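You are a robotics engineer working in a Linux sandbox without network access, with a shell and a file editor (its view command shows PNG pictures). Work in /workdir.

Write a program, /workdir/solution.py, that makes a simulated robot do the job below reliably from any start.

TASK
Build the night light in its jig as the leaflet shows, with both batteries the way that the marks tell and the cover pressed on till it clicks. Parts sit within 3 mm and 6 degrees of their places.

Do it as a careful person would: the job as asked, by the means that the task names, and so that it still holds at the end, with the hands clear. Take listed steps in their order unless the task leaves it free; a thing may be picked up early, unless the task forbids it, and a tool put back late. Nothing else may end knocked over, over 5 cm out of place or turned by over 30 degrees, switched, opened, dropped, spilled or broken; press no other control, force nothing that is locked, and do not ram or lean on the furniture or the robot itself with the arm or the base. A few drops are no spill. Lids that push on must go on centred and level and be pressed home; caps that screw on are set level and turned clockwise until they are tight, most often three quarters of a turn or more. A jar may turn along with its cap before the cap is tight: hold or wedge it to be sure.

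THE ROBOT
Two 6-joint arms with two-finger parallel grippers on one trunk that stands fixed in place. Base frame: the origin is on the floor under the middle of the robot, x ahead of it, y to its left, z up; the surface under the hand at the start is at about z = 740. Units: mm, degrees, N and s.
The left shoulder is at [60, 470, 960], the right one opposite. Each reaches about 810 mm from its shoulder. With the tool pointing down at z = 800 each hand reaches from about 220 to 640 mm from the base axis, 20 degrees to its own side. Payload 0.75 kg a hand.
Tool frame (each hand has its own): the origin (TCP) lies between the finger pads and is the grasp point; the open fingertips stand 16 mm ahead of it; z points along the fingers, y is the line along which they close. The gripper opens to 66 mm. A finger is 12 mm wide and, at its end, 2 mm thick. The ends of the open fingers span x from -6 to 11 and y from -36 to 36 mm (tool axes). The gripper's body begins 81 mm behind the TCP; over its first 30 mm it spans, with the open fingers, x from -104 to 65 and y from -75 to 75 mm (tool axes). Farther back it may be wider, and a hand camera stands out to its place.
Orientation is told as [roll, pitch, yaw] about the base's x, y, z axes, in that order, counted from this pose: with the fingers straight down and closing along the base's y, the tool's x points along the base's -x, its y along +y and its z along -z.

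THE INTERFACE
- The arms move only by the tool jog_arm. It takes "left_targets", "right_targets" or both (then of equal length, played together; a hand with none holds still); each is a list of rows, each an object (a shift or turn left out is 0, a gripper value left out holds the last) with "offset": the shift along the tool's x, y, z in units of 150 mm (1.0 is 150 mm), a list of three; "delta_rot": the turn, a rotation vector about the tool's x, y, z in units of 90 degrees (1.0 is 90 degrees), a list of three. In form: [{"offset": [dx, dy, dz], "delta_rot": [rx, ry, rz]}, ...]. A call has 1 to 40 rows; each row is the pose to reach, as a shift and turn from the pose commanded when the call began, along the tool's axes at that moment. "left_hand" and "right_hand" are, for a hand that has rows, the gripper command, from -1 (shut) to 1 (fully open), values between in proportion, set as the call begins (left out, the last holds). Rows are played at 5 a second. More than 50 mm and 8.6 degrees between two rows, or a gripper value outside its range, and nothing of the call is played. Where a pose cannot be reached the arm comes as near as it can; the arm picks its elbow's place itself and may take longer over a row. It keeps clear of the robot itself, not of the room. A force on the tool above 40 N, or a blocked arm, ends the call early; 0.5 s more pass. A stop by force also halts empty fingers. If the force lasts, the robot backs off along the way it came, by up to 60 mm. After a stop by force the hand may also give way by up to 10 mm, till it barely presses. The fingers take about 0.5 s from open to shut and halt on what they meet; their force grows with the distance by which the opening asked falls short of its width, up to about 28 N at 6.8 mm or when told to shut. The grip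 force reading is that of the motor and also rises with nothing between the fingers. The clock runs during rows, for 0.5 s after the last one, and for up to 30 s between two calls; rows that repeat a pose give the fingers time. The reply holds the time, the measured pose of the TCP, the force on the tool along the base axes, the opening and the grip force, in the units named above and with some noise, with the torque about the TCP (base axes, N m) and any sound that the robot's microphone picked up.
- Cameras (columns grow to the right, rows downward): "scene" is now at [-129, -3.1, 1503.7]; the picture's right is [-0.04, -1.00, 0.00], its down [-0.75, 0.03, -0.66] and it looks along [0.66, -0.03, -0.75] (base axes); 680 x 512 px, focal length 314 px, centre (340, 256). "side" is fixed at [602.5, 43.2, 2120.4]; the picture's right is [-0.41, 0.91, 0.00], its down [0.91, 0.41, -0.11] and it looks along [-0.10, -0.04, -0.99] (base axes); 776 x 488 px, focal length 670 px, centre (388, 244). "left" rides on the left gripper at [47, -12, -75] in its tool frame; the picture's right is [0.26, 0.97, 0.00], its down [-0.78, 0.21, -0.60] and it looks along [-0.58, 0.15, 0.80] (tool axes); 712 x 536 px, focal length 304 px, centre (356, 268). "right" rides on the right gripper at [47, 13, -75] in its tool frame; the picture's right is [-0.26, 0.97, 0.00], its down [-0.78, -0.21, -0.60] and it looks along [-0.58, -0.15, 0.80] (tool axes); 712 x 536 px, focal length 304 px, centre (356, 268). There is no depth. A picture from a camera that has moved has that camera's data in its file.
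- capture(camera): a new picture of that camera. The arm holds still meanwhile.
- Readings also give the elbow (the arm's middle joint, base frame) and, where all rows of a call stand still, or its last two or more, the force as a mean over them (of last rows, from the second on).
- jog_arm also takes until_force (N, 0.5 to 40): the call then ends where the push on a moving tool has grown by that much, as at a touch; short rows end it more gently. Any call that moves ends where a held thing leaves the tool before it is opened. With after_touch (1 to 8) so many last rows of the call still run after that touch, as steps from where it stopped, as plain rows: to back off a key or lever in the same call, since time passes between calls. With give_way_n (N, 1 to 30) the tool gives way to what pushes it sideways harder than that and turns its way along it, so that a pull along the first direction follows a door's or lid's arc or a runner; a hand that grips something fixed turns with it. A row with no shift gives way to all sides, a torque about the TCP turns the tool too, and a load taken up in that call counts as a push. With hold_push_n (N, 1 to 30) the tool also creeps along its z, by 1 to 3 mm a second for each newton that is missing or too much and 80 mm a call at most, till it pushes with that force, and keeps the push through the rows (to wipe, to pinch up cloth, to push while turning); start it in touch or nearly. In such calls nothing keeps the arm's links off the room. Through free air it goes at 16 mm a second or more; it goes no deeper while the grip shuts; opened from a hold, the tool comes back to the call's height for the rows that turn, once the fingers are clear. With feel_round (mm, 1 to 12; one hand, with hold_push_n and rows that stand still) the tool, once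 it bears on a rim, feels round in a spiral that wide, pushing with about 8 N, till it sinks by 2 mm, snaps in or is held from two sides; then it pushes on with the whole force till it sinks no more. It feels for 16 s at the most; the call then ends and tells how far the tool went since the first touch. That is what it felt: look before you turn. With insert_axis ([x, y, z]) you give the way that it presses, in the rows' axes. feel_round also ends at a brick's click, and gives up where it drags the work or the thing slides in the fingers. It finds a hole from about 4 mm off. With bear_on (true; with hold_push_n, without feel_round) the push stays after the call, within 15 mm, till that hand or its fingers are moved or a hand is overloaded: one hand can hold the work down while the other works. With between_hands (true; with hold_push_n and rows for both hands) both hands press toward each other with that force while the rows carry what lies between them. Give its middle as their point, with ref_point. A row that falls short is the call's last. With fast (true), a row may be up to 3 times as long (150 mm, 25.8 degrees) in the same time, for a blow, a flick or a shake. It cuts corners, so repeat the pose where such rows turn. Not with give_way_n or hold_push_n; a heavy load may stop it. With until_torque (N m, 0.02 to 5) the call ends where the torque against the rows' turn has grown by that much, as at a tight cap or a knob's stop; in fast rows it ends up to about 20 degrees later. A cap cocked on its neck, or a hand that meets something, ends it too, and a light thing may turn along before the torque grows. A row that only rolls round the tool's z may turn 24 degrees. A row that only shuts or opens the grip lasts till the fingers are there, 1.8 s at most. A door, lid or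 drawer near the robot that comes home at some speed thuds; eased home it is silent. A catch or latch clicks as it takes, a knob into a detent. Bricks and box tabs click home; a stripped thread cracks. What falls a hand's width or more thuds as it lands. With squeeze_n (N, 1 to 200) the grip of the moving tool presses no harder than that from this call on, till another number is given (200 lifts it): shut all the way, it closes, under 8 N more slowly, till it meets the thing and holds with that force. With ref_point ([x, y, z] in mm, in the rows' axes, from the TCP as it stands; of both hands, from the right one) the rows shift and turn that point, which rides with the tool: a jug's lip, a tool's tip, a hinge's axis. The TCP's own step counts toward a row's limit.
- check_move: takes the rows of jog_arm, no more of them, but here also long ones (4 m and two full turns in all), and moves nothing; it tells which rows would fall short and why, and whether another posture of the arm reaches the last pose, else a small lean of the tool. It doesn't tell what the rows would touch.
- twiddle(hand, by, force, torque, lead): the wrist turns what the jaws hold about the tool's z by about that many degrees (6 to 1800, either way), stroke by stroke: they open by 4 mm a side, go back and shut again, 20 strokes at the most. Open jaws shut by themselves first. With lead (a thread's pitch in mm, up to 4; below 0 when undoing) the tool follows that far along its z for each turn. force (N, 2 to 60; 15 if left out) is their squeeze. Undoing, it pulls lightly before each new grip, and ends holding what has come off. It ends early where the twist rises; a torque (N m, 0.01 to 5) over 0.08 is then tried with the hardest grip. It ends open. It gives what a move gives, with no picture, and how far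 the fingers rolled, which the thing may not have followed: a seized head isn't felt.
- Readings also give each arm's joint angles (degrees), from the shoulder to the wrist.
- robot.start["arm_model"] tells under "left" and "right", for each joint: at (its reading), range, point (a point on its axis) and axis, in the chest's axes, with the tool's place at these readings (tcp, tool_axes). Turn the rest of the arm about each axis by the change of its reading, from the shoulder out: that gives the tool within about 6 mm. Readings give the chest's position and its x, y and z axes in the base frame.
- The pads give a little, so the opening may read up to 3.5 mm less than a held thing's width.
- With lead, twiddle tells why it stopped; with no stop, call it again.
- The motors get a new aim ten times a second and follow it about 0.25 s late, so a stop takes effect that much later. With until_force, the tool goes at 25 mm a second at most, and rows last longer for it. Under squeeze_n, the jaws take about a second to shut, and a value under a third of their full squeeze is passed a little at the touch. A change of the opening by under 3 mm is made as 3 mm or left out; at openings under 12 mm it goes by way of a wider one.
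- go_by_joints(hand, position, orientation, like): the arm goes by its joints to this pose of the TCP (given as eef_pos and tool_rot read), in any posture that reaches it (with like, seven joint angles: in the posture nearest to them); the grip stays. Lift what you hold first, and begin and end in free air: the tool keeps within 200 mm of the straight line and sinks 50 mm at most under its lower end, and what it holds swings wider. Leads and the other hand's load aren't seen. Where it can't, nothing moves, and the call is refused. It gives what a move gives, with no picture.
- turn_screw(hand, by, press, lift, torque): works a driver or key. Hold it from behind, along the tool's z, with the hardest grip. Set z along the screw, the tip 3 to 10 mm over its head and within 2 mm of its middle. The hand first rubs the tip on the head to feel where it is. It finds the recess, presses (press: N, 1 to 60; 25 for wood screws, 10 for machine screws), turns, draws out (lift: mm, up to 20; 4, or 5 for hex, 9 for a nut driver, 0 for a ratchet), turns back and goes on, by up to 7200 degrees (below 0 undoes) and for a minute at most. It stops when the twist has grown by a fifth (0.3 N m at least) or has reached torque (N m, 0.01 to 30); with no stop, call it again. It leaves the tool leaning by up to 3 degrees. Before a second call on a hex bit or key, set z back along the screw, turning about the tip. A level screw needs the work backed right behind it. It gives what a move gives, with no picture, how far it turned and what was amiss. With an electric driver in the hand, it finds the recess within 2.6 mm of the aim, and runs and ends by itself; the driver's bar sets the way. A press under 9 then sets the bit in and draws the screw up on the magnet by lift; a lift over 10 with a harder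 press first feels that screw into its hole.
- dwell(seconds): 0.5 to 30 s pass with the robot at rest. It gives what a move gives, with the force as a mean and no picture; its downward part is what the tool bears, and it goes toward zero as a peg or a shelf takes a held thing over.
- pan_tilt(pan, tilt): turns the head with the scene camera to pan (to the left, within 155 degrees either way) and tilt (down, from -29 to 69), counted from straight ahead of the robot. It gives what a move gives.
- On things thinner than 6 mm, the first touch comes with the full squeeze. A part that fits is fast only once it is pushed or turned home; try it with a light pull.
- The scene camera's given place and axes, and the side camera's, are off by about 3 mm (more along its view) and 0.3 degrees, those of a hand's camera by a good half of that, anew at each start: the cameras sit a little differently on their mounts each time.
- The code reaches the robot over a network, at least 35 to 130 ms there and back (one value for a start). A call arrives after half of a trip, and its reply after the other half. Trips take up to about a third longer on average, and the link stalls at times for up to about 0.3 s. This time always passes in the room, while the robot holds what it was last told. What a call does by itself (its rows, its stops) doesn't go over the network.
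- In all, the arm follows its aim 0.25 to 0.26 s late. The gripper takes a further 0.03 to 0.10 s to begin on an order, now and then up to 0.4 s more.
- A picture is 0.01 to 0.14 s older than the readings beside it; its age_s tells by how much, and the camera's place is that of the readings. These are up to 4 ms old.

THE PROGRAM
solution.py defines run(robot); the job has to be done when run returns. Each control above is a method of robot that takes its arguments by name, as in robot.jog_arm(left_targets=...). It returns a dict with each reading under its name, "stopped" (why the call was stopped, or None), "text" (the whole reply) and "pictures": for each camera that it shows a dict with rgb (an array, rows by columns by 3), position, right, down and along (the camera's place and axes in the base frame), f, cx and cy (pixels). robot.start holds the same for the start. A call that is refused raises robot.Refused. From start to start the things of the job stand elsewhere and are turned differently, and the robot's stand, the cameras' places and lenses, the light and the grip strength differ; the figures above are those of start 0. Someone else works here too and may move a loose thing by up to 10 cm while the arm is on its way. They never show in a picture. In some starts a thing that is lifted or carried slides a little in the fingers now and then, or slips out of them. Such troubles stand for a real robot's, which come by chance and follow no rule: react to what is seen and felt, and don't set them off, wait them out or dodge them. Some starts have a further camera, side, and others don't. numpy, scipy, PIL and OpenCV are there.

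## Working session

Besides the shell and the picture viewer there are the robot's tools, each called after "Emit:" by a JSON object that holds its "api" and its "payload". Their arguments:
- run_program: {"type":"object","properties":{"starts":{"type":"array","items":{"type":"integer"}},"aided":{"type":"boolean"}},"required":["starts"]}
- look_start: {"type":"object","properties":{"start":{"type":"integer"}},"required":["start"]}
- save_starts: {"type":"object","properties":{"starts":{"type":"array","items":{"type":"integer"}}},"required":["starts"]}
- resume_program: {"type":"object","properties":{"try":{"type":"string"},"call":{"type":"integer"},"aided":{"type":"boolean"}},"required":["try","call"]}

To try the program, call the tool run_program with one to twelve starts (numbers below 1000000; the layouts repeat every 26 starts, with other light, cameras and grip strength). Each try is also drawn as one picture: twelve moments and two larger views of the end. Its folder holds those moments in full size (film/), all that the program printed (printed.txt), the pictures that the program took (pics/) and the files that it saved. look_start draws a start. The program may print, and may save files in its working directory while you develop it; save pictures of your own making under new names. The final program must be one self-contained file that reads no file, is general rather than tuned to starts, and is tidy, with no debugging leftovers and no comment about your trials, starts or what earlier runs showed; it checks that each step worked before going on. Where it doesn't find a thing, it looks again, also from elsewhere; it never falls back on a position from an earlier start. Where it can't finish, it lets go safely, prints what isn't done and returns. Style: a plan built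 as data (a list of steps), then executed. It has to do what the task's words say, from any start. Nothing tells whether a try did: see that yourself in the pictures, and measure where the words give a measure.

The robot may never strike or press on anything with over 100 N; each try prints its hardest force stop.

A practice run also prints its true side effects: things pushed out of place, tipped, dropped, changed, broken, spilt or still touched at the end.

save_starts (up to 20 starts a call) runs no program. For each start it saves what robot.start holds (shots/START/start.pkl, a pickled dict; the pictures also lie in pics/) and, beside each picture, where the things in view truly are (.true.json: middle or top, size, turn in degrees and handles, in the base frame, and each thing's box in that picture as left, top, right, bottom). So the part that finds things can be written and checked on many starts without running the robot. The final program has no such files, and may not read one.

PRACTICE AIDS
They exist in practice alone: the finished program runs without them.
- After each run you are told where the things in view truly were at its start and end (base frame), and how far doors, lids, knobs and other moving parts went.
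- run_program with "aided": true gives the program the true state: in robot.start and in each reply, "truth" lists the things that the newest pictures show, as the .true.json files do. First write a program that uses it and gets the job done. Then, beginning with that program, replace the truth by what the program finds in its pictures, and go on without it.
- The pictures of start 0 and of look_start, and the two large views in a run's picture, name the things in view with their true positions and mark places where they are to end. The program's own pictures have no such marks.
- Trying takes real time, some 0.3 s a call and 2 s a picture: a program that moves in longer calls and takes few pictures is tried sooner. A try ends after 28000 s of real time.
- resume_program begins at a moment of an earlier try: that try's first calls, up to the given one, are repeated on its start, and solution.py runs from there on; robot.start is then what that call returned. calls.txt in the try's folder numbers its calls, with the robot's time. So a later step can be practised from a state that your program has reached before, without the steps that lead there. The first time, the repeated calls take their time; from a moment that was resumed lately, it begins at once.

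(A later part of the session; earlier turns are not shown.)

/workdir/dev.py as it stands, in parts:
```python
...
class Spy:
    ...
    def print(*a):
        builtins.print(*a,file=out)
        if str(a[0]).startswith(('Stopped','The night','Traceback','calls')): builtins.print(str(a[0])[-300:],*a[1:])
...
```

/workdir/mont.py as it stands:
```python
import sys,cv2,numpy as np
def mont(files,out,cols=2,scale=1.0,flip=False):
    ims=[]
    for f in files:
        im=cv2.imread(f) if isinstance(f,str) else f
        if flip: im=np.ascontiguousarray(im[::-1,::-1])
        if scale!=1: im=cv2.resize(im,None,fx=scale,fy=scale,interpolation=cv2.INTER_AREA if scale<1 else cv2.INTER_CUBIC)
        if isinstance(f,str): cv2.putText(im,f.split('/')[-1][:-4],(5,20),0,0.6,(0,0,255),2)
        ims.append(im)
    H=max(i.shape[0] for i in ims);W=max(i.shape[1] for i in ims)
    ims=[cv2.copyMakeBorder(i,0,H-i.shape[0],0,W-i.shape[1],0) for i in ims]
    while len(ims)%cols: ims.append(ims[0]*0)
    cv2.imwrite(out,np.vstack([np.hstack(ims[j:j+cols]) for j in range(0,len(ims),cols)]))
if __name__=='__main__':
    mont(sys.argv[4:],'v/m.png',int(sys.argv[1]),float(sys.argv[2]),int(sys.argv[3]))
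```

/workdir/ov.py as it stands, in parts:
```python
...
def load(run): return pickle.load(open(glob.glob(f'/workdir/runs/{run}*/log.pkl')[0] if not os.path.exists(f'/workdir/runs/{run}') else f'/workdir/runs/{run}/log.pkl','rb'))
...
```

```bash
cd /workdir && ./sm.sh 044; grep -n "== 7" runs/044_start131/dev.txt; awk '/== 7/,0' runs/044_start131/dev.txt | cut -c1-190 | head -150
```

```text
044_start122 [firs] L2 {#30 the first battery is not where it was} L1. push+ [seco] R1. push+ [ligh] L1. [cove] L2. push+ [mead] R1. [moun] R1. [sun] R1. [withdraw] | The night light is built. | calls 283 pictures 106 real 971 cpu 38 MB 265
044_start123 [firs] L1>rest {#30 the first battery is not where it was} L0r-6>rest R1 [seco] R6r12. push- push+ [ligh] L1>rest R2. [cove] L1>rest R0. push+ [mead] R0. [moun] R0. [sun] R0. [withdraw] | The night light is built. | calls 364 pictures 123 real 1263 cpu 70 MB 310
044_start124 [firs] R1. push+ [seco] R0 [ligh] L1>rest R1. [cove] R6r4. push+ [mead] R0. [moun] R0. [sun] R0. [withdraw] | The night light is built. | calls 293 pictures 107 real 1098 cpu 59 MB 305
044_start125 [firs] L2. push- push+ [seco] L6r-6.. push- push+ [ligh] L1. [cove] L1. push+ [mead] R1. [moun] R1. [sun] R2.. [withdraw] | The night light is built. | calls 315 pictures 116 real 1101 cpu 39 MB 270
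044_start126 [firs] srch(9 cover False) L2 [seco] L1>rest R2. push+ [ligh] L1. [cove] R1. push+ [mead] R1. [moun] R1. [sun] R1. [withdraw] | The night light is built. | calls 298 pictures 107 real 1058 cpu 43 MB 265
044_start127 [firs] L2>rest {#30 the first battery is not where it was} srch(11 first battery True) L21er-12>rest L2. push+ [seco] L2>rest R2. push- push+ [ligh] L1. [cove] L3r4. push+ [mead] R1. [moun] R1. [sun] R2. [withdraw] | The night light is built. | calls 343 pictures 122 real 1225 cpu 51 MB 280
044_start128 [firs] L12er6>rest L2.. push+ [seco] L5r6. push+ [ligh] L2r3. [cove] L1. push+ [mead] R1. [moun] R1. [sun] R1. [withdraw] | The night light is built. | calls 304 pictures 111 real 1125 cpu 41 MB 268
044_start131 [firs] R1. push+ [seco] R0. push+ [ligh] L1>rest R1. [cove] R28r18 <!#166 jog_arm stopped in row 11 (right hand): the held thing left the tool; the commanded pose is now the meas> {#166 the right arm was stopped: stopped in row 11 (right hand): the held thing lef} srch(56 cover True [) R28r18 {#176 the cover is not where it was} srch(59 cover False) srch(61 cover False) srch(62 cover False) srch(63 cover False) srch(64 cover False) srch(65 cover False) srch(66 cover False) srch(67 cover False) srch(68 cover False) srch(69 cover False) srch(70 cover False) srch(71 cover False) srch(72 cover True [) srch(73 cover False) {#207 the cover is nowhere to be seen} srch(75 cover False) srch(76 cover False) srch(77 cover False) srch(78 cover False) srch(79 cover False) srch(80 cover False) srch(81 cover False) srch(82 cover False) srch(83 cover False) srch(84 cover False) srch(85 cover False) srch(86 cover True [) srch(87 cover False) {#237 the cover is nowhere to be seen} R2>rest {#246 the cover is not where it was} srch(91 cover False) srch(93 cover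 False) srch(94 cover False) srch(95 cover False) srch(96 cover False) srch(97 cover False) srch(98 cover False) srch(99 cover False) srch(100 cover False) srch(101 cover False) srch(102 cover False) srch(103 cover True [) srch(104 cover False) srch(105 cover False) {#277 the cover is nowhere to be seen} srch(107 cover False) srch(108 cover False) srch(109 cover False) srch(110 cover False) srch(111 cover False) srch(112 cover False) srch(113 cover False) srch(114 cover False) srch(115 cover False) srch(116 cover True [) R33r18 {#307 the cover is not where it was} R34r13 {#314 the cover is not where it was} R29r13 {#327 the fingers missed the cover} {#329 neither hand can take the cover to its seat} srch(128 cover False) srch(129 cover False) srch(130 cover True [) R3 {#343 the cover is not where it was} srch(133 cover False) srch(135 cover False) srch(136 cover True [) R24r13 {#356 the cover is not where it was} srch(139 cover False) srch(141 cover False) srch(142 cover False) srch(143 cover False) srch(144 cover False) srch(145 cover False) srch(146 cover False) srch(147 cover False) srch(148 cover False) srch(149 cover False) srch(150 cover False) srch(151 cover False) srch(152 cover False) srch(153 cover True [) srch(154 cover False) {#389 the cover is nowhere to be seen} R12r4 {#398 the cover is not where it was} srch(158 cover False) srch(160 cover False) srch(161 cover True [) R19r4>rest {#413 the cover is not where it was} srch(165 cover False) srch(167 cover True [) R11 {#424 the cover is not where it was} srch(170 cover True [) R37r13 {#440 the fingers missed the cover} srch(175 cover False) srch(177 cover False) srch(178 cover False) srch(179 cover False) srch(180 cover False) srch(181 cover False) srch(182 cover False) srch(183 cover False) srch(184 cover False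) srch(185 cover False) srch(186 cover False) srch(187 cover False) srch(188 cover False) srch(189 cover False) {#471 the cover is nowhere to be seen} srch(191 cover False) srch(192 cover False) srch(193 cover False) srch(194 cover False) srch(195 cover False) srch(196 cover False) srch(197 cover False) srch(198 cover False) srch(199 cover False) srch(200 cover False) srch(201 cover False) srch(202 cover False) {#499 the cover is nowhere to be seen} srch(204 cover False) srch(205 cover False) srch(206 cover False) srch(207 cover False) srch(208 cover False) srch(209 cover False) srch(210 cover False) srch(211 cover False) srch(212 cover False) srch(213 cover False) srch(214 cover False) srch(215 cover False) {#527 the cover is nowhere to be seen} srch(217 cover False) srch(218 cover False) srch(219 cover False) srch(220 cover False) srch(221 cover False) srch(222 cover False) srch(223 cover False) srch(224 cover False) srch(225 cover False) srch(226 cover False) srch(227 cover False) srch(228 cover False) srch(229 cover False) {#557 the cover is nowhere to be seen} srch(231 cover False) srch(232 cover False) srch(233 cover False) srch(234 cover False) srch(235 cover False) srch(236 cover False) srch(237 cover False) srch(238 cover False) srch(239 cover False) srch(240 cover False) srch(241 cover False) srch(242 cover False) srch(243 cover False) {#587 the cover is nowhere to be seen} srch(245 cover False) srch(246 cover False) srch(247 cover False) srch(248 cover False) srch(249 cover False) srch(250 cover False) srch(251 cover False) srch(252 cover False) srch(253 cover False) srch(254 cover False) srch(255 cover False) srch(256 cover False) {#615 the cover is nowhere to be seen} [withdraw] | Stopped because the cover is nowhere to be seen. Not done: fit the cov | calls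 617 pictures 257 real 2676 cpu 535 MB 346
044_start136 [firs] L5. push- push+ [seco] R6. push- push+ [ligh] L13r6. [cove] L14r8. push- push+ [mead] R6. [moun] R7. [sun] R18r6. UP [withdraw] | The night light is built. | calls 343 pictures 122 real 1246 cpu 47 MB 269
044_start138 [firs] L0>rest R7. push+ [seco] R3. push+ [ligh] L1>rest R8. [cove] L0>rest R5r4. push+ [mead] R2. [moun] R2. [sun] R16r6.. UP [withdraw] | The night light is built. | calls 367 pictures 127 real 1258 cpu 65 MB 313
044_start144 [firs] L15. push+ [seco] R7r-12. push+ [ligh] L2>rest R9. [cove] R9. push- push+ [mead] R2. [moun] R3. [sun] R16r6. UP UP UP UP [withdraw] | The night light is built. | calls 381 pictures 137 real 1301 cpu 68 MB 305
044_start145 [firs] L1>rest R6r-6. push- push+ [seco] L0>rest R3. push+ [ligh] L2>rest R5.. [cove] R3r4. push- push+ [mead] R1. [moun] R1. [sun] R5r4. [withdraw] | The night light is built. | calls 376 pictures 129 real 1374 cpu 59 MB 313
199:== 7 seat cover #149
== 7 seat cover #149
 - locate #149
   ~travel #150 right [ 609. -149.  825.] q [ 25.  50.  62.  26.  44. 129.]
 look 52 (#152) right
    ~52 cover True 1.00 of 548 s1.7 moved [-0.2  0.1 -0.6  0.   0.2 -0.1] vs truth [ 2.4 -2.3  0.1] -0.2
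   plan cover right w56/66 cost 28.7 along -47 z 27 lean 1 cam down roll 18  (2 s)
 - pick #152
   ~travel #154 right [ 645. -159.  832.] q [ 24.  61.  37.  14.  60. -81.]
 look 53 (#155) right
    ~53 cover True 0.98 of 397 s1.5 moved [ 0.5  0.2 -0.1 -0.   0.1  0.1] vs truth [ 2.4 -1.9  0.1] -0.2
   ~trim [-11.5 -13.1 -36.9   0.1   0.1  -0. ]
 look 54 (#157) right
    ~54 cover True 0.97 of 415 s0.8 moved [ 0.1 -0.1  0.1 -0.   0.   0. ] vs truth [ 2.5 -1.9  0.1] -0.2
   ~trim [-12.1 -13.  -38.1  -0.   -0.1   0.1]
 look 55 (#159) right
    ~55 cover True 0.99 of 415 s0.9 moved [ 0.   0.1 -0.1  0.  -0.  -0. ] vs truth [ 2.4 -1.9  0.1] -0.2
   ~trim [-2.8 -3.2 -9.1  0.  -0.  -0.2]
   gap 55.6 F 32.1 off plan [ 0.8  1.   0.7 -0.2  0.  -0. ]
 - insert #164
   ~travel #165 left [ 418.  470. 1036.] q [ 0.  0. 95.  0. 85.  0.]
   !#166 jog_arm  stopped in row 11 (right hand): the held thing left the tool; the commanded pose is now the measured one
   TROUBLE #166 the right arm was stopped: stopped in row 11 (right hand): the held thing left the tool; the commanded pose is now the measured one
 - release #167
 - locate #169
   ~travel #170 right [ 531. -102.  930.] q [ 41.  46.  45. -11.  77. -37.]
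 look 56 (#172) right
    ?56 cover False 0.22 of 502 s3.0 / 0.36 of 487 s3.4 moved [0. 0. 0. 0. 0. 0.] vs truth [-79.8 128.5  86.7] 83.9
   search 56 cover True [ 689.4 -275.9  737.2]
 look 57 (#173) right
    ?57 cover True 0.85 of 48 s0.9 / 0.85 of 47 s0.7 moved [ 0.5  1.  -1.1  0.  -1.5 -0.2] vs truth [ 61.6 -51.4 -11.1] 89.5
   plan cover right w56/66 cost 28.7 along 60 z 26 lean -12 cam down roll 18  (2 s)
 - pick #173
   ~travel #174 right [ 678. -229.  841.] q [ 17.  60.  38.  17.  60. -83.]
 look 58 (#175) right
    ?58 jig False 0.00 of 62 s0.0 / 0.00 of 60 s0.2 moved [0. 0. 0. 0. 0. 0.] vs truth [ 2.5 -2.4  1.3] -0.2
    ?58 cover False 0.18 of 306 s1.3 / 0.19 of 286 s1.0 moved [0. 0. 0. 0. 0. 0.] vs truth [ 61.6 -51.4 -11.1] 89.5
   TROUBLE #176 the cover is not where it was
 - locate #176
   ~travel #177 right [ 640. -242.  857.] q [ 30.  52.  53. -31.  62. -69.]
 look 59 (#178) right
    ?59 cover False 0.09 of 447 s1.3 / 0.09 of 447 s2.4 moved [0. 0. 0. 0. 0. 0.] vs truth [ 61.5 -51.4 -11.1] 89.5
   search 59 cover False 
   ~travel #179 right [ 418. -469. 1035.] q [ 0.  0. 95.  0. 85.  0.]
 survey 60 (#181) cover 621 -235 4
   ~travel #182 right [ 610. -220.  841.] q [ 29.  54.  48. -14.  70. -37.]
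 look 61 (#183) right
    ?61 cover False 0.50 of 505 s1.9 / 0.48 of 515 s1.4 moved [0. 0. 0. 0. 0. 0.] vs truth [-5.7 -5.9 -6.8] -1.9
   search 61 cover False 
   ~travel #184 right [ 630. -235.  835.] q [ 24.  52.  51.  -7.  63. -53.]
 look 62 (#185) right
    ?62 jig True 0.67 of 48 s0.3 / 0.66 of 48 s0.4 moved [-0.1  0.1 -0.   0.  -0.  -0. ] vs truth [ 2.5 -2.4  1.3] -0.2
    ?62 cover False 0.49 of 511 s2.7 / 0.53 of 527 s2.2 moved [0. 0. 0. 0. 0. 0.] vs truth [18.6 -5.5 -6.8] -1.8
   search 62 cover False 
   ~travel #186 right [ 581. -220.  838.] q [ 30.  48.  59. -15.  66. -54.]
 look 63 (#187) right
    ?63 cover False 0.39 of 558 s3.2 / 0.55 of 483 s5.8 moved [0. 0. 0. 0. 0. 0.] vs truth [-34.1  -5.3  -3.8] -3.1
   search 63 cover False 
   ~travel #188 right [ 572. -217.  848.] q [ 31.  45.  62. -15.  66. -53.]
 look 64 (#189) right
    ?64 cover False 0.37 of 520 s5.9 / 0.41 of 498 s4.7 moved [0. 0. 0. 0. 0. 0.] vs truth [-43.9  -2.1   6.5] -3.1
   search 64 cover False 
   ~travel #190 left [400. 185. 942.] q [33. 18. 89. 17. 73. 28.]
 look 65 (#191) left
   search 65 cover False 
   ~travel #192 left [376. 358. 954.] q [ 20.  -1. 113.  -0.  69.  10.]
 look 66 (#193) left
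   search 66 cover False 
   ~travel #194 left [579. 381. 938.] q [ 5. 29. 72. 14. 70. 41.]
 look 67 (#195) left
   search 67 cover False 
   ~travel #196 left [578. 172. 936.] q [27. 44. 47.  9. 76. 46.]
 look 68 (#197) left
   search 68 cover False 
   ~travel #198 right [ 361. -122.  951.] q [ 56.  21.  83. -17.  75. -30.]
 look 69 (#199) right
    ?69 rack False 0.40 of 15 s0.2 / 0.00 of 0 s0.0 moved [0. 0. 0. 0. 0. 0.] 
   search 69 cover False 
   ~travel #200 right [ 376. -319.  955.] q [ 34.   2. 110. -17.  70. -39.]
 look 70 (#201) right
   search 70 cover False 
   ~travel #202 right [ 558. -305.  936.] q [ 28.  25.  85. -33.  57. -67.]
 look 71 (#203) right
   search 71 cover False 
   ~travel #204 right [ 551. -129.  937.] q [ 41.  35.  67. -25.  55. -88.]
 look 72 (#205) right
   search 72 cover True [ 630.  -227.   727.4]
   ~travel #206 right [ 614. -225.  824.] q [ 26.  51.  56.  -8.  59. -70.]
 look 73 (#207) right
    ?73 rack False 0.55 of 36 s0.9 / 0.53 of 37 s0.1 moved [0. 0. 0. 0. 0. 0.] 
    ?73 cover False 0.45 of 632 s5.8 / 0.38 of 563 s3.3 moved [0. 0. 0. 0. 0. 0.] vs truth [  3.   -3.3 -20. ] -0.7
   search 73 cover False 
   TROUBLE #207 the cover is nowhere to be seen
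 - locate #207
   ~travel #208 left [ 422.  469. 1034.] q [ 0.  0. 95.  0. 85.  0.]
   ~travel #209 right [ 418. -470. 1032.] q [ 0.  0. 95.  0. 85.  0.]
 survey 74 (#211) cover 621 -235 3
   ~travel #212 right [ 611. -223.  839.] q [ 29.  54.  48. -14.  70. -37.]
 look 75 (#213) right
    ?75 cover False 0.46 of 455 s5.2 / 0.44 of 536 s2.0 moved [0. 0. 0. 0. 0. 0.] vs truth [-5.7 -5.9 -6.8] -2.6
   search 75 cover False 
   ~travel #214 right [ 629. -235.  836.] q [ 25.  52.  51.  -7.  62. -53.]
 look 76 (#215) right
    ?76 cover False 0.46 of 514 s2.7 / 0.54 of 530 s2.4 moved [0. 0. 0. 0. 0. 0.] vs truth [18.1 -5.4 -6.8] -1.7
   search 76 cover False 
   ~travel #216 right [ 580. -220.  838.] q [ 30.  48.  59. -15.  66. -54.]
 look 77 (#217) right
    ?77 cover False 0.37 of 579 s2.5 / 0.37 of 579 s1.8 moved [0. 0. 0. 0. 0. 0.] vs truth [-34.6  -5.4  -3.8] -3.2
   search 77 cover False 
   ~travel #218 right [ 571. -218.  848.] q [ 31.  45.  62. -15.  66. -53.]
 look 78 (#219) right
    ?78 cover False 0.40 of 501 s6.1 / 0.40 of 495 s4.5 moved [0. 0. 0. 0. 0. 0.] vs truth [-44.4  -2.2   6.6] -3.2
   search 78 cover False 
   ~travel #220 left [400. 184. 941.] q [33. 18. 89. 17. 73. 28.]
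 look 79 (#221) left
   search 79 cover False 
   ~travel #222 left [374. 358. 953.] q [ 20.  -1. 113.  -0.  69.  10.]
 look 80 (#223) left
   search 80 cover False 
   ~travel #224 left [579. 381. 938.] q [ 5. 29. 72. 14. 70. 41.]
 look 81 (#225) left
   search 81 cover False 
   ~travel #226 left [577. 171. 938.] q [27. 44. 47.  9. 76. 46.]
 look 82 (#227) left
   search 82 cover False 
   ~travel #228 right [ 360. -121.  952.] q [ 56.  21.  83. -17.  75. -30.]
 look 83 (#229) right
    ?83 rack False 0.39 of 13 s0.1 / 0.00 of 0 s0.0 moved [0. 0. 0. 0. 0. 0.] 
   search 83 cover False 
   ~travel #230 right [ 377. -320.  955.] q [ 34.   2. 110. -17.  70. -39.]
 look 84 (#231) right
   search 84 cover False 
   ~travel #232 right [ 558. -306.  936.] q [ 28.  25.  85. -33.  57. -67.]
 look 85 (#233) right
   search 85 cover False 
   ~travel #234 right [ 553. -130.  937.] q [ 41.  35.  67. -25.  55. -88.]
 look 86 (#235) right
   search 86 cover True [ 629.4 -225.5  728.3]
   ~travel #236 right [ 613. -223.  825.] q [ 26.  51.  56.  -8.  59. -70.]
 look 87 (#237) right
    ?87 rack False 0.39 of 28 s0.2 / 0.00 of 0 s0.0 moved [0. 0. 0. 0. 0. 0.] 
    ?87 cover False 0.45 of 640 s6.3 / 0.38 of 649 s3.3 moved [0. 0. 0. 0. 0. 0.] vs truth [  2.7  -2.3 -19.3] -0.7
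   search 87 cover False 
   TROUBLE #237 the cover is nowhere to be seen
 - locate #237
   ~travel #238 left [ 422.  469. 1033.] q [ 0.  0. 95.  0. 85.  0.]
   ~travel #239 right [ 418. -469. 1031.] q [ 0.  0. 95.  0. 85.  0.]
 survey 88 (#241) cover 623 -235 3
   ~travel #242 right [ 611. -222.  837.] q [ 29.  54.  47. -14.  71. -38.]
 look 89 (#243) right
    ?89 cover True 0.55 of 472 s2.1 / 0.50 of 522 s1.5 moved [ 4.6  3.6 -5.9 -0.1 -0.2  2.4] vs truth [  0.5  -2.5 -10. ] -0.8
```

View /workdir/runs/044_start131/film.png

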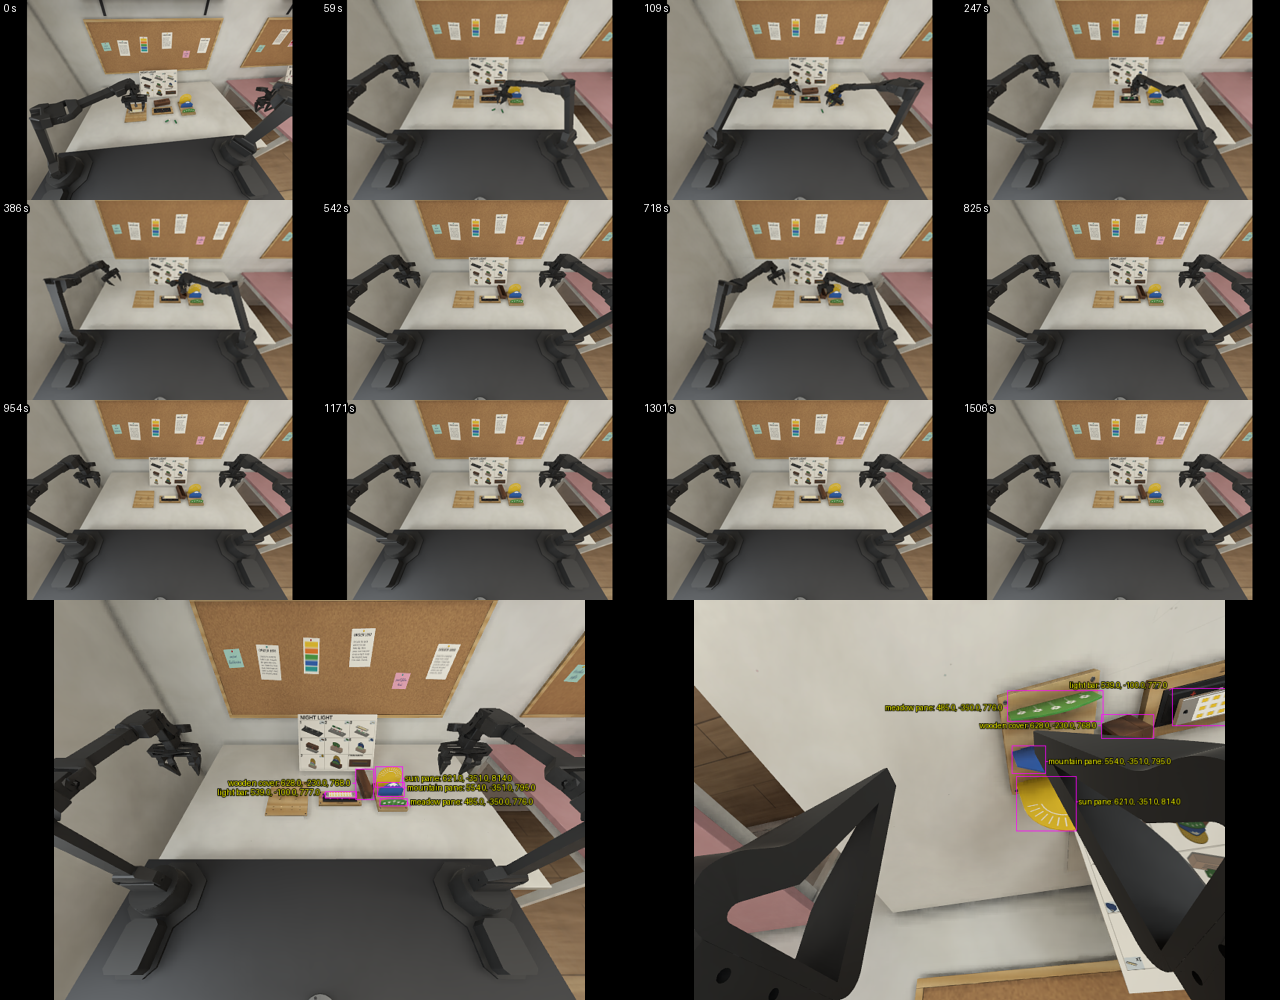

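```bash
cd /workdir && python - <<'E'
from ov import *
D=load('044_start131')
for n,k,kw,o in D['calls']:
    if 160<=n<=170:
        t={x['name']:x for x in o.get('truth') or []}
        c=t.get('wooden cover',{})
        print(n,k,kw,o['right_eef_pos'],o['right_tool_rot'],'gap',o['right_finger_gap'],'F',o['right_ft_force'],'|',c.get('centre'),c.get('yaw'),c.get('tilt'),o.get('heard'),o['t'])
E
cat ov.py; python ov.py 044_start131 55 56 61 73 cols=2; grep -l "left the tool" runs/0[2-4]*/dev.txt | while read f; do echo $f $(grep -B30 "left the tool" $f | grep -E "plan " | tail -1 | cut -c1-120); done
```

```text
160 jog_arm {} [645.1, -158.4, 793.5] [-19.1, -17.2, 105.2] gap 65.8 F [0.3, -0.7, 3.3] | [643.0, -108.0, 761.0] 98.0 0 None 293.2
161 jog_arm {} [644.8, -159.3, 786.5] [-19.0, -17.1, 104.9] gap 65.8 F [-3.8, -0.9, 3.4] | [643.0, -108.0, 761.0] 98.0 0 None 295.0
162 jog_arm {} [644.7, -159.3, 782.2] [-18.9, -17.0, 104.8] gap 65.9 F [-6.7, -2.6, 3.6] | [643.0, -108.0, 761.0] 98.0 0 None 296.2
163 jog_arm {'right_hand': -1.0} [645.8, -157.7, 784.7] [-19.2, -17.2, 105.0] gap 55.6 F [5.3, 1.6, 6.2] | [641.0, -106.0, 768.0] 99.0 16 None 297.8
164 jog_arm {} [643.4, -159.6, 822.3] [-17.8, -16.7, 104.9] gap 55.6 F [1.5, 0.7, -5.2] | [638.0, -108.0, 806.0] 100.0 15 None 300.4
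165 jog_arm {} [644.3, -159.1, 825.5] [-18.2, -16.8, 105.0] gap 55.6 F [4.1, 1.8, -5.4] | [639.0, -108.0, 809.0] 100.0 15 None 306.4
166 jog_arm {} [540.3, -148.8, 876.7] [-21.7, -18.1, 97.6] gap 0.0 F [1.0, 1.0, 0.6] | [627.0, -229.0, 768.0] 6.0 165 None 309.9
167 go_by_joints {'hand': 'right', 'position': [543.9573338312882, -146.58115188217067, 893.9659672424312], 'orientation': [-23.51208367848313, -18.789001383763445, 98.15714637034392], 'like': [31.5363419278571, 31.684619043269077, 0.0, 81.15445414072644, 10.435077339951539, 38.515509694837604, -69.19346862330877]} [539.8, -149.0, 876.5] [-21.6, -18.0, 97.5] gap 0.0 F [1.5, 2.5, -0.5] | [627.0, -229.0, 768.0] 6.0 165 None 310.6
168 jog_arm {'right_hand': 0.9090909090909092} [539.4, -149.5, 876.3] [-21.5, -17.8, 97.6] gap 63.0 F [1.3, 0.8, -1.8] | [627.0, -229.0, 768.0] 6.0 165 None 312.2
169 jog_arm {} [538.8, -149.4, 924.0] [-21.5, -17.9, 97.8] gap 63.0 F [0.8, 0.3, -5.5] | [627.0, -229.0, 768.0] 6.0 165 None 314.8
170 jog_arm {} [529.0, -101.8, 930.2] [-14.9, -2.6, 82.1] gap 63.0 F [-10.8, -10.4, -1.8] | [627.0, -229.0, 768.0] 6.0 165 None 316.8
"""python ov.py run look... : overlays"""
import pickle,sys,glob,os
from core import *
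from mont import mont
np.set_printoptions(precision=2,suppress=True,linewidth=200)
class Fake: pass
def load(run): return pickle.load(open(glob.glob(f'/workdir/runs/{run}*/log.pkl')[0] if not os.path.exists(f'/workdir/runs/{run}') else f'/workdir/runs/{run}/log.pkl','rb'))
KINDS=make_kinds()
def restore(l,key='before'):
    st=l.get(key) or l['before']
    import copy;st=copy.deepcopy(st)
    arms=Arms.__new__(Arms);arms.arms={}
    for s,d in st['arms'].items(): a=Arm.__new__(Arm);a.__dict__=d;arms.arms[s]=a
    b=Belief.__new__(Belief);b.__dict__=st['belief']
    e=Eyes(arms,b,KINDS);e.whites=st['whites'];e.mounts=st['mounts'];e.__dict__.update(st.get('eyes',{}))
    pic=dict(l['pic']);pic['rgb']=cv2.imdecode(pic['rgb'],1)
    return e,View(pic,st['whites'].get(l['side'])),pic
def draw(e,view,pic,side,names=None,scale=2,crop=None,size=None,lines=True):
    cam=view.pose if side=='scene' else e.belief.pose(side+' camera')
    im=cv2.resize(np.ascontiguousarray(pic['rgb'][:,:,::-1]),None,fx=scale,fy=scale,interpolation=cv2.INTER_CUBIC)
    for n in (names or e.known()+([side+' hand'] if side!='scene' else []))*lines:
        solids=e.kinds[n].solids if n in e.kinds else finger_solids(round(2*e.arms[side].gap)/2)
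        if n=='leaflet': solids=[Solid(solids[0].corners[:4],solids[0].corners[4:],'led')]
        pts,pix,nor,paints,w=view.trace(solids,inv(cam)@e.belief.pose(n),e.scene(cam,side,(n,)),3)
        for p in pix: cv2.circle(im,tuple(np.round(((p+.5)*scale-.5)*8).astype(int)),7,(255,0,255) if n in FIXTURES else (0,0,255),-1,cv2.LINE_AA,3)
    if crop is not None:
        c=view.project(apply(inv(cam),crop))*scale;c=np.clip(c,np.array(size)/2,np.array(im.shape[1::-1])-np.array(size)/2)
        im=cv2.getRectSubPix(im,size,(float(round(c[0])),float(round(c[1]))))
    return im if side=='scene' else np.ascontiguousarray(im[::-1,::-1])
if __name__=='__main__':
    opts=dict(a.split('=') for a in sys.argv[1:] if '=' in a);ims=[]
    for a in [a for a in sys.argv[1:] if '=' not in a]:
        if not a.isdigit(): L=load(a)['looks'];run=a;continue
        l=L[int(a)];e,view,pic=restore(l,opts.get('key','after'))
        at=opts.get('at');at=l['tracked'][-1] if at=='last' else at and next(n for n in e.known() if at in n)
        im=draw(e,view,pic,l['side'],None,float(opts.get('scale',1)),at and apply(e.belief.pose(at),[0,0,float(opts.get('z',0))]),tuple(map(int,opts.get('size','600x450').split('x'))),opts.get('lines','1')=='1')
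        cv2.putText(im,run.split('start')[-1]+':'+a+l['side'][0],(5,20),0,0.6,(255,0,0),2);ims.append(im)
    mont(ims,'v/m.png',int(opts.get('cols',2)))
runs/022_start33/dev.txt gap 55.4 F 33.1 off plan [-1. -0. -0.6 -0.2 -0.3 0.1]
runs/022_start37/dev.txt gap 48.4 F 33.6 off plan [-1.5 0.1 4.3 0.6 -7.1 -0.2]
runs/022_start44/dev.txt gap 35.0 F 32.9 off plan [-0.4 -0. -0.3 -0.3 -0.1 -0.3]
runs/023_start79/dev.txt gap 34.6 F 32.0 off plan [ 0.6 -0. 0.5 -0.3 0.2 -0. ]
runs/027_start64/dev.txt gap 61.9 F 29.9 off plan [-1.3 3.2 -0.3 -0.7 -0.4 -0. ]
runs/027_start66/dev.txt gap 55.6 F 33.1 off plan [ 0.3 -0. -0.8 -0.2 0.6 -0. ]
runs/028_start95/dev.txt gap 34.6 F 33.0 off plan [ 0.2 0. -0.7 0.1 -0. 0. ]
runs/029_start99/dev.txt gap 55.4 F 32.5 off plan [-0.2 0. 0.4 0. -0.2 0.1]
runs/044_start131/dev.txt gap 55.6 F 32.1 off plan [ 0.8 1. 0.7 -0.2 0. -0. ]
```

View /workdir/v/m.png

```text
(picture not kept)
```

```bash
cd /workdir && cat src/f_eyes.py
```

```text
# ---------------------------------------------------------------- looking

FIXED = spread(9, 9, 0.7, 0.15, 0.15, 3)
IN_SLOT = spread(1, 0.6, 0.4, 3, 0.4, 0.6)
LET_GO = spread(1.5, 1, 1.5, 1.5, 2, 1)
NUDGED = spread(0.1, 0.1, 0.1, 0.2, 0.2, 0.1)
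BENT = spread(3, 3, 3, 1, 1, 1)
PADS, TAPER = frame((3, 0, 10)), 0.09
PINCHED = spread(1, 0.4, 1, 1, 2, 0.7)
SLID = spread(5, 0.8, 5, 2, 8, 1.5)
GREEN = -8 * X
END_FOR_END = placed(*2 * GREEN, 180)
FEW = 12


def loose_doubt(name):
    return spread(8, 8, 5, 0.1 if name in BATTERIES else 4, 10 if name in BATTERIES else 4, 9)


def pad_doubt(hold, doubt):
    """Carries a doubt about a held part from the finger pads to the part's own frame."""
    lever = adjoint(inv(hold) @ PADS)
    return lever @ doubt @ lever.T


class Eyes:
    """Takes pictures and keeps the belief in step with them."""

    def __init__(self, arms, belief, kinds):
        self.arms, self.belief, self.kinds = arms, belief, kinds
        self.whites, self.mounts, self.votes, self.slots, self.spare_leads = {}, {}, {}, {}, {}
        self.fixed, self.view = set(FIXTURES), None

    def known(self):
        return [name for name in self.kinds if name in self.belief.local]

    def in_hand(self, name):
        return self.belief.parent[name] in ("left hand", "right hand")

    def update(self):
        for side in SIDES:
            self.belief.follow(side, self.arms[side].joints)

    def capture(self, side):
        view = View(self.arms.picture(side), self.whites.get(side))
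        self.whites[side], arm = view.white, self.arms[side]
        if side not in self.mounts:
            self.mounts[side] = inv(tool_at(side, arm.joints)) @ view.pose
            self.belief.put(f"{side} camera", self.mounts[side], MOUNT_ERROR, f"{side} hand")
        arm.joints = sharpen(side, arm.joints, view.pose @ inv(self.mounts[side]))
        self.update()
        return view

    def scene(self, camera, side=None, without=()):
        """All that is known, as shapes and poses in the frame of a camera at that pose."""
        shapes = [(ROOM, np.eye(4))]
        shapes += [(self.kinds[name].solids, self.belief.pose(name)) for name in self.known() if name not in without]
        for owner in SIDES:
            if f"{owner} hand" not in without:
                fingers = finger_solids(round(2 * self.arms[owner].gap) / 2)
                shapes.append((fingers + GRIPPER_BODY * (owner != side), self.belief.pose(f"{owner} hand")))
        return [(solids, inv(camera) @ pose) for solids, pose in shapes]

    def fit(self, view, side, name):
        """The best match near where the belief has a thing, from several beginnings where that is vague."""
        camera, kind = f"{side} camera", self.kinds.get(name)
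        solids = kind.solids if kind else finger_solids(round(2 * self.arms[side].gap) / 2)
        guess, doubt = self.belief.relative(camera, name), self.belief.relative_doubt(camera, name) + MODEL_ERROR
        match = partial(Fit, view, solids, guess, doubt, self.scene(self.belief.pose(camera), side, (name,)))
        fits, best = [match(guess, 1)], partial(max, key=attrgetter("merit"))
        if fits[0].expected < FEW:
            return fits[0]
        if fits[0].share < 0.8:
            scale = np.repeat([1, np.radians(solids[0].radius)], 3)
            sizes, ways = np.linalg.eigh(doubt * np.outer(scale, scale))
            fits += [match(guess @ from_twist(sign * np.sqrt(size) * way / scale), 0.6)
                     for size, way in zip(sizes[3:], ways.T[3:]) if size > 2.5 ** 2 for sign in (-1.3, 1.3)]
        for echo in kind.echoes if kind else ():
            if unit(echo) @ doubt[:3, :3] @ unit(echo) > 1.5 ** 2:
                pose = best(fits).pose
                fits += [match(pose @ frame(sign * echo), 0.3) for sign in (-1, 1)]
        return best(fits)

    def suspect(self, side, name):
        """Which frame may have moved, and how much, when a thing is not quite where it should be."""
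        if name in ("tray", "rack"):
            return name, FIXED
        if name in self.fixed or name not in self.kinds:
            return f"{side} hand", BENT
        return name, pad_doubt(self.belief.local[name], SLID) if self.in_hand(name) else loose_doubt(name)

    def is_twin(self, name, pose):
        """Whether a battery that seems to be at this pose is only the other one, in its bay."""
        return name in BATTERIES and any(np.linalg.norm(apply(pose, GREEN) - apply(self.belief.pose(other), GREEN)) < 12
                                         for other in self.fixed.intersection(BATTERIES) - {name})

    def track(self, view, side, name):
        """Refines a thing's pose. True if it was seen, False if it is missing, None if it is out of sight."""
        camera = f"{side} camera"
        if np.linalg.norm(self.belief.relative(camera, name)[:3, 3]) > 420:
            return None
        movable = name in self.kinds and name not in self.fixed
        if movable:
            self.belief.loosen(name, pad_doubt(self.belief.local[name], NUDGED) if self.in_hand(name) else NUDGED)
        fit = self.fit(view, side, name)
        edge_on = name in PANES and abs(unit(self.belief.relative(name, camera)[:3, 3] - 40 * Z)[1]) < 0.3
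        if fit.expected < FEW or edge_on and (fit.share < 0.8 or fit.surprise > 3):
            return None
        if fit.share < (0.92 if movable and self.kinds[name].echoes else 0.7) or fit.surprise > 3.5:
            doubt = self.belief.doubt.copy()
            self.belief.loosen(*self.suspect(side, name))
            second = self.fit(view, side, name)
            gain = min(0.15 * fit.count, 0.4 * (fit.expected - fit.count)) + 4 if fit.surprise <= 3.5 else -fit.count / 4
            if second.share > 0.62 and second.count > fit.count + gain:
                fit = second
            else:
                self.belief.doubt = doubt
        if fit.share < 0.55 or fit.surprise > 5 or self.is_twin(name, self.belief.pose(camera) @ fit.pose):
            return False
        self.belief.learn(camera, name, fit)
        if movable and self.belief.parent[name] is None:
            self.ground(name)
        return True

    def floor(self, name, pose):
        """The heights that a part's origin would have on each bit of the ground under and round it."""
        corners = self.kinds[name].hull[0].corners
        (length, width, _), bottom = corners.max(0) + 5, corners[:, 2].min()
        eye = pose[:3, 3] + 3000 * Z
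        rays = unit(apply(pose, grid(np.linspace(-length, length, 45), np.linspace(-width, width, 7), bottom)) - eye)
        others = [(self.kinds[other].hull, self.belief.pose(other)) for other in self.known()
                  if other != name and not self.in_hand(other)]
        return eye[2] + cast(others + [(ROOM, np.eye(4))], eye, rays)[0] * rays[:, 2] - bottom

    def ground(self, name):
        """Takes in that a loose thing lies flat on the lowest ground, unless something higher may prop it up."""
        pose = self.belief.pose(name)
        heights = self.floor(name, pose)
        flat = placed(*pose[:2, 3], heights.min(), heading(pose))
        if pose[2, 3] < flat[2, 3] + (6 if np.ptp(heights) < 1.5 else 1.5) and apart(pose, flat)[1] < 6:
            self.belief.tell(None, name, flat, (99, 99, 0.4, 0.4, 0.4, 99))

    def settle(self, name, place, camera):
        """Slides a place that was found in a picture along the line of sight, to the heights where the part may rest."""
        sight = place[:3, 3] - camera[:3, 3]
        low, high = np.clip(np.percentile(self.floor(name, place), (30, 94)) - place[2, 3], -16, 30)
        usual = np.clip(0, low, high)
        return [frame(sight * rise / sight[2]) @ place for rise in ((usual, high) if high > usual + 4 else (usual,))]

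    def sample(self, view, side, name, points):
        """Tones at points of a thing; not a number where they are out of the picture or hidden by something else."""
        camera = self.belief.pose(f"{side} camera")
        seen = apply(inv(camera) @ self.belief.pose(name), points)
        depth = cast(self.scene(camera, side, (name,)), np.zeros(3), unit(seen))[0]
        visible = view.inside(view.project(seen)) & (depth > np.linalg.norm(seen, axis=1) - 12)
        return np.where(visible[:, None], tone(view.colours(view.project(seen))), np.nan)

    def whiter_end(self, view, side, name):
        """Above zero if a battery's white cap is at the end where the belief has it, below if at the other."""
        eye = self.belief.relative(name, f"{side} camera")[:3, 3]
        across = unit(np.cross(X, eye))
        facing = [7 * (np.sin(angle) * across + np.cos(angle) * np.cross(across, X)) for angle in np.linspace(-0.6, 0.6, 5)]
        merits = []
        for places in ((12, 15, 18, 21), (-28, -31, -34, -37)):
            cap, flanks = (self.sample(view, side, name, np.vstack([grid(places, (0,), 0) + shift for shift in shifts]))
                           for shifts in (facing, (-10 * across, 10 * across)))
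            cap, flanks = cap[~np.isnan(cap[:, 0])], flanks[~np.isnan(flanks[:, 0])]
            if len(cap) < 6 or len(flanks) < 2:
                return 0.0
            light, *hues = np.median(cap, 0)
            merits.append(light - flanks[:, 0].mean() - 5 * max(np.linalg.norm(hues) - 0.02, 0))
        return merits[0] - merits[1]

    def check_ends(self, view, side, name):
        """Swaps the ends of a battery in the belief if most pictures speak for that; its green part stays in place."""
        votes = self.votes.get(name, 0) + np.clip(self.whiter_end(view, side, name), -0.4, 0.4)
        self.votes[name] = min(abs(votes), 0.8)
        if votes < 0:
            self.belief.put(name, self.belief.local[name] @ END_FOR_END, spread(2, 2, 2, 0.1, 3, 3), self.belief.parent[name])
            self.track(view, side, name)

    def redness(self, side, x):
        """How red the chassis is, in the last picture, where a mark at x would be."""
        spots = np.vstack([grid(x + np.arange(-4, 4.1), y + np.arange(-4, 4.1), 18) for y in (-MARK_SIDE, MARK_SIDE)])
        reds = np.sort(np.nan_to_num(self.sample(self.view, side, "jig", spots)[:, 1]))
        return reds[-12:].mean()

    def look(self, side, *names):
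        """Takes a picture and tracks the fixtures and these things; tells what track does for the last one."""
        self.view, seen = self.capture(side), {}
        for name in dict.fromkeys(FIXTURES + names):
            seen[name] = self.track(self.view, side, name) if name in self.belief.local else None
            if name in BATTERIES and seen[name] and self.belief.pose(name)[2, 3] < TABLE_TOP + 18 and not self.in_hand(name):
                self.check_ends(self.view, side, name)
        return seen[names[-1]] if names else None

    def forget(self, name):
        self.belief.forget(name)
        self.votes.pop(name, None)

    def take_hold(self, side, name):
        """Takes in that the fingers have shut on a part: they centre it, and turn a thin one square to them."""
        hold = self.belief.relative(f"{side} hand", name)
        across = hold[:3, np.argmax(np.abs(hold[1, :3]))]
        slant = np.degrees(np.cross(across, Y) * np.sign(across[1]))
        if self.arms[side].gap < 20:
            hold, slant = PADS @ frame(axes=turn(slant)) @ inv(PADS) @ hold, 0
        points = np.vstack([grid((-2, 3, 8), np.arange(-45, 45, 0.1), z) for z in range(-16, 17, 2)])
        _, ys, zs = points[self.kinds[name].hull[0].clearance(apply(inv(hold), points)) < 0].T
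        if len(ys):
            hold = frame(-Y * (np.max(ys + TAPER * zs) + np.min(ys - TAPER * zs)) / 2) @ hold
        self.belief.put(name, hold, pad_doubt(hold, PINCHED * (1 + np.linalg.norm(slant) / 3)), f"{side} hand")

    def let_go(self, name, parent):
        """Takes in that a part now rests on the parent. A battery is round, so its z is taken to point up."""
        self.belief.hang(name, parent, LET_GO)
        if name in BATTERIES:
            roll = np.degrees(np.arctan2(*self.belief.pose(name)[2, 1:3]))
            self.belief.local[name] = self.belief.local[name] @ swing(0, -roll)
            self.votes[name] = min(self.votes.get(name, 0), 0.15)

    def hidden(self, view, camera, side, name):
        """The pixels that show the robot or another thing which could be taken for this one."""
        width, height = view.size
        pixels = np.stack(np.meshgrid(np.arange(2, width, 4), np.arange(2, height, 4)), -1).astype(float)
        scene = self.scene(camera, side, (name,) if name in FIXTURES else (name, "tray", "jig"))[1:]
        depth, paint = np.reshape(cast(scene, np.zeros(3), view.rays(pixels).reshape(-1, 3)), (2, *pixels.shape[:2]))
        green = cv2.dilate(np.isin(paint, (PAINT["cell"], PAINT["green"])).astype(np.uint8), np.ones((3, 3), np.uint8))
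        return cv2.resize(green | np.isfinite(depth), (width, height), interpolation=cv2.INTER_NEAREST) > 0

    def leads(self, view, camera, side, name):
        """The places where a picture may show a thing, the likeliest first."""
        places = hunt(view, camera, self.kinds[name], self.hidden(view, camera, side, name))
        return [lead for place in places for lead in self.settle(name, place, camera)] if self.kinds[name].holds else places

    def survey(self, names):
        """Finds things roughly with the head camera, and notes their less likely places too."""
        view = View(self.arms.picture("scene"))
        self.update()
        for name in names:
            self.spare_leads[name] = self.leads(view, view.pose, None, name)
            if self.spare_leads[name]:
                self.belief.put(name, self.spare_leads[name].pop(0), FIXED if name in FIXTURES else loose_doubt(name))
                if name == "rack":
                    self.sort_panes(view)

    def sort_panes(self, view):
        """Tells by their colours which pane stands in which slot of the rack."""
        slots = [self.belief.pose("rack") @ slot for slot in RACK_SLOTS]

        def misfit(name, slot):
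            pane = self.kinds[name].solids[0]
            points = grid((-30, -15, 15, 30), (0,), 0) + (0.72 * pane.corners[:, 2].max() - 6) * Z
            tones = tone(view.colours(view.project(apply(inv(view.pose) @ slot, points))))
            return np.minimum(mismatch(tones, pane.paint), 20).sum()

        order = min(permutations(PANES), key=lambda names: sum(map(misfit, names, slots)))
        self.slots = dict(zip(order, RACK_SLOTS))
        for name, slot in self.slots.items():
            self.belief.put(name, slot, IN_SLOT, "rack")

    def search(self, side, name):
        """Looks for a loose thing all over the last picture of a hand's camera; tells whether it is there."""
        camera, found = self.belief.pose(f"{side} camera"), []
        self.forget(name)
        places = self.leads(self.view, camera, side, name)
        for place in places + [place @ END_FOR_END for place in places if name in BATTERIES]:
            self.belief.put(name, place, loose_doubt(name))
            fit = self.fit(self.view, side, name)
            size = self.kinds[name].solids[0].radius * self.view.f / np.linalg.norm(fit.pose[:3, 3])
            if fit.share > 0.62 and fit.count > max(FEW, size / 2) and not self.is_twin(name, camera @ fit.pose):
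                found.append((fit.merit, camera @ fit.pose))
        self.forget(name)
        if found:
            self.belief.put(name, max(found, key=itemgetter(0))[1], loose_doubt(name) / 4)
        return bool(found)
```

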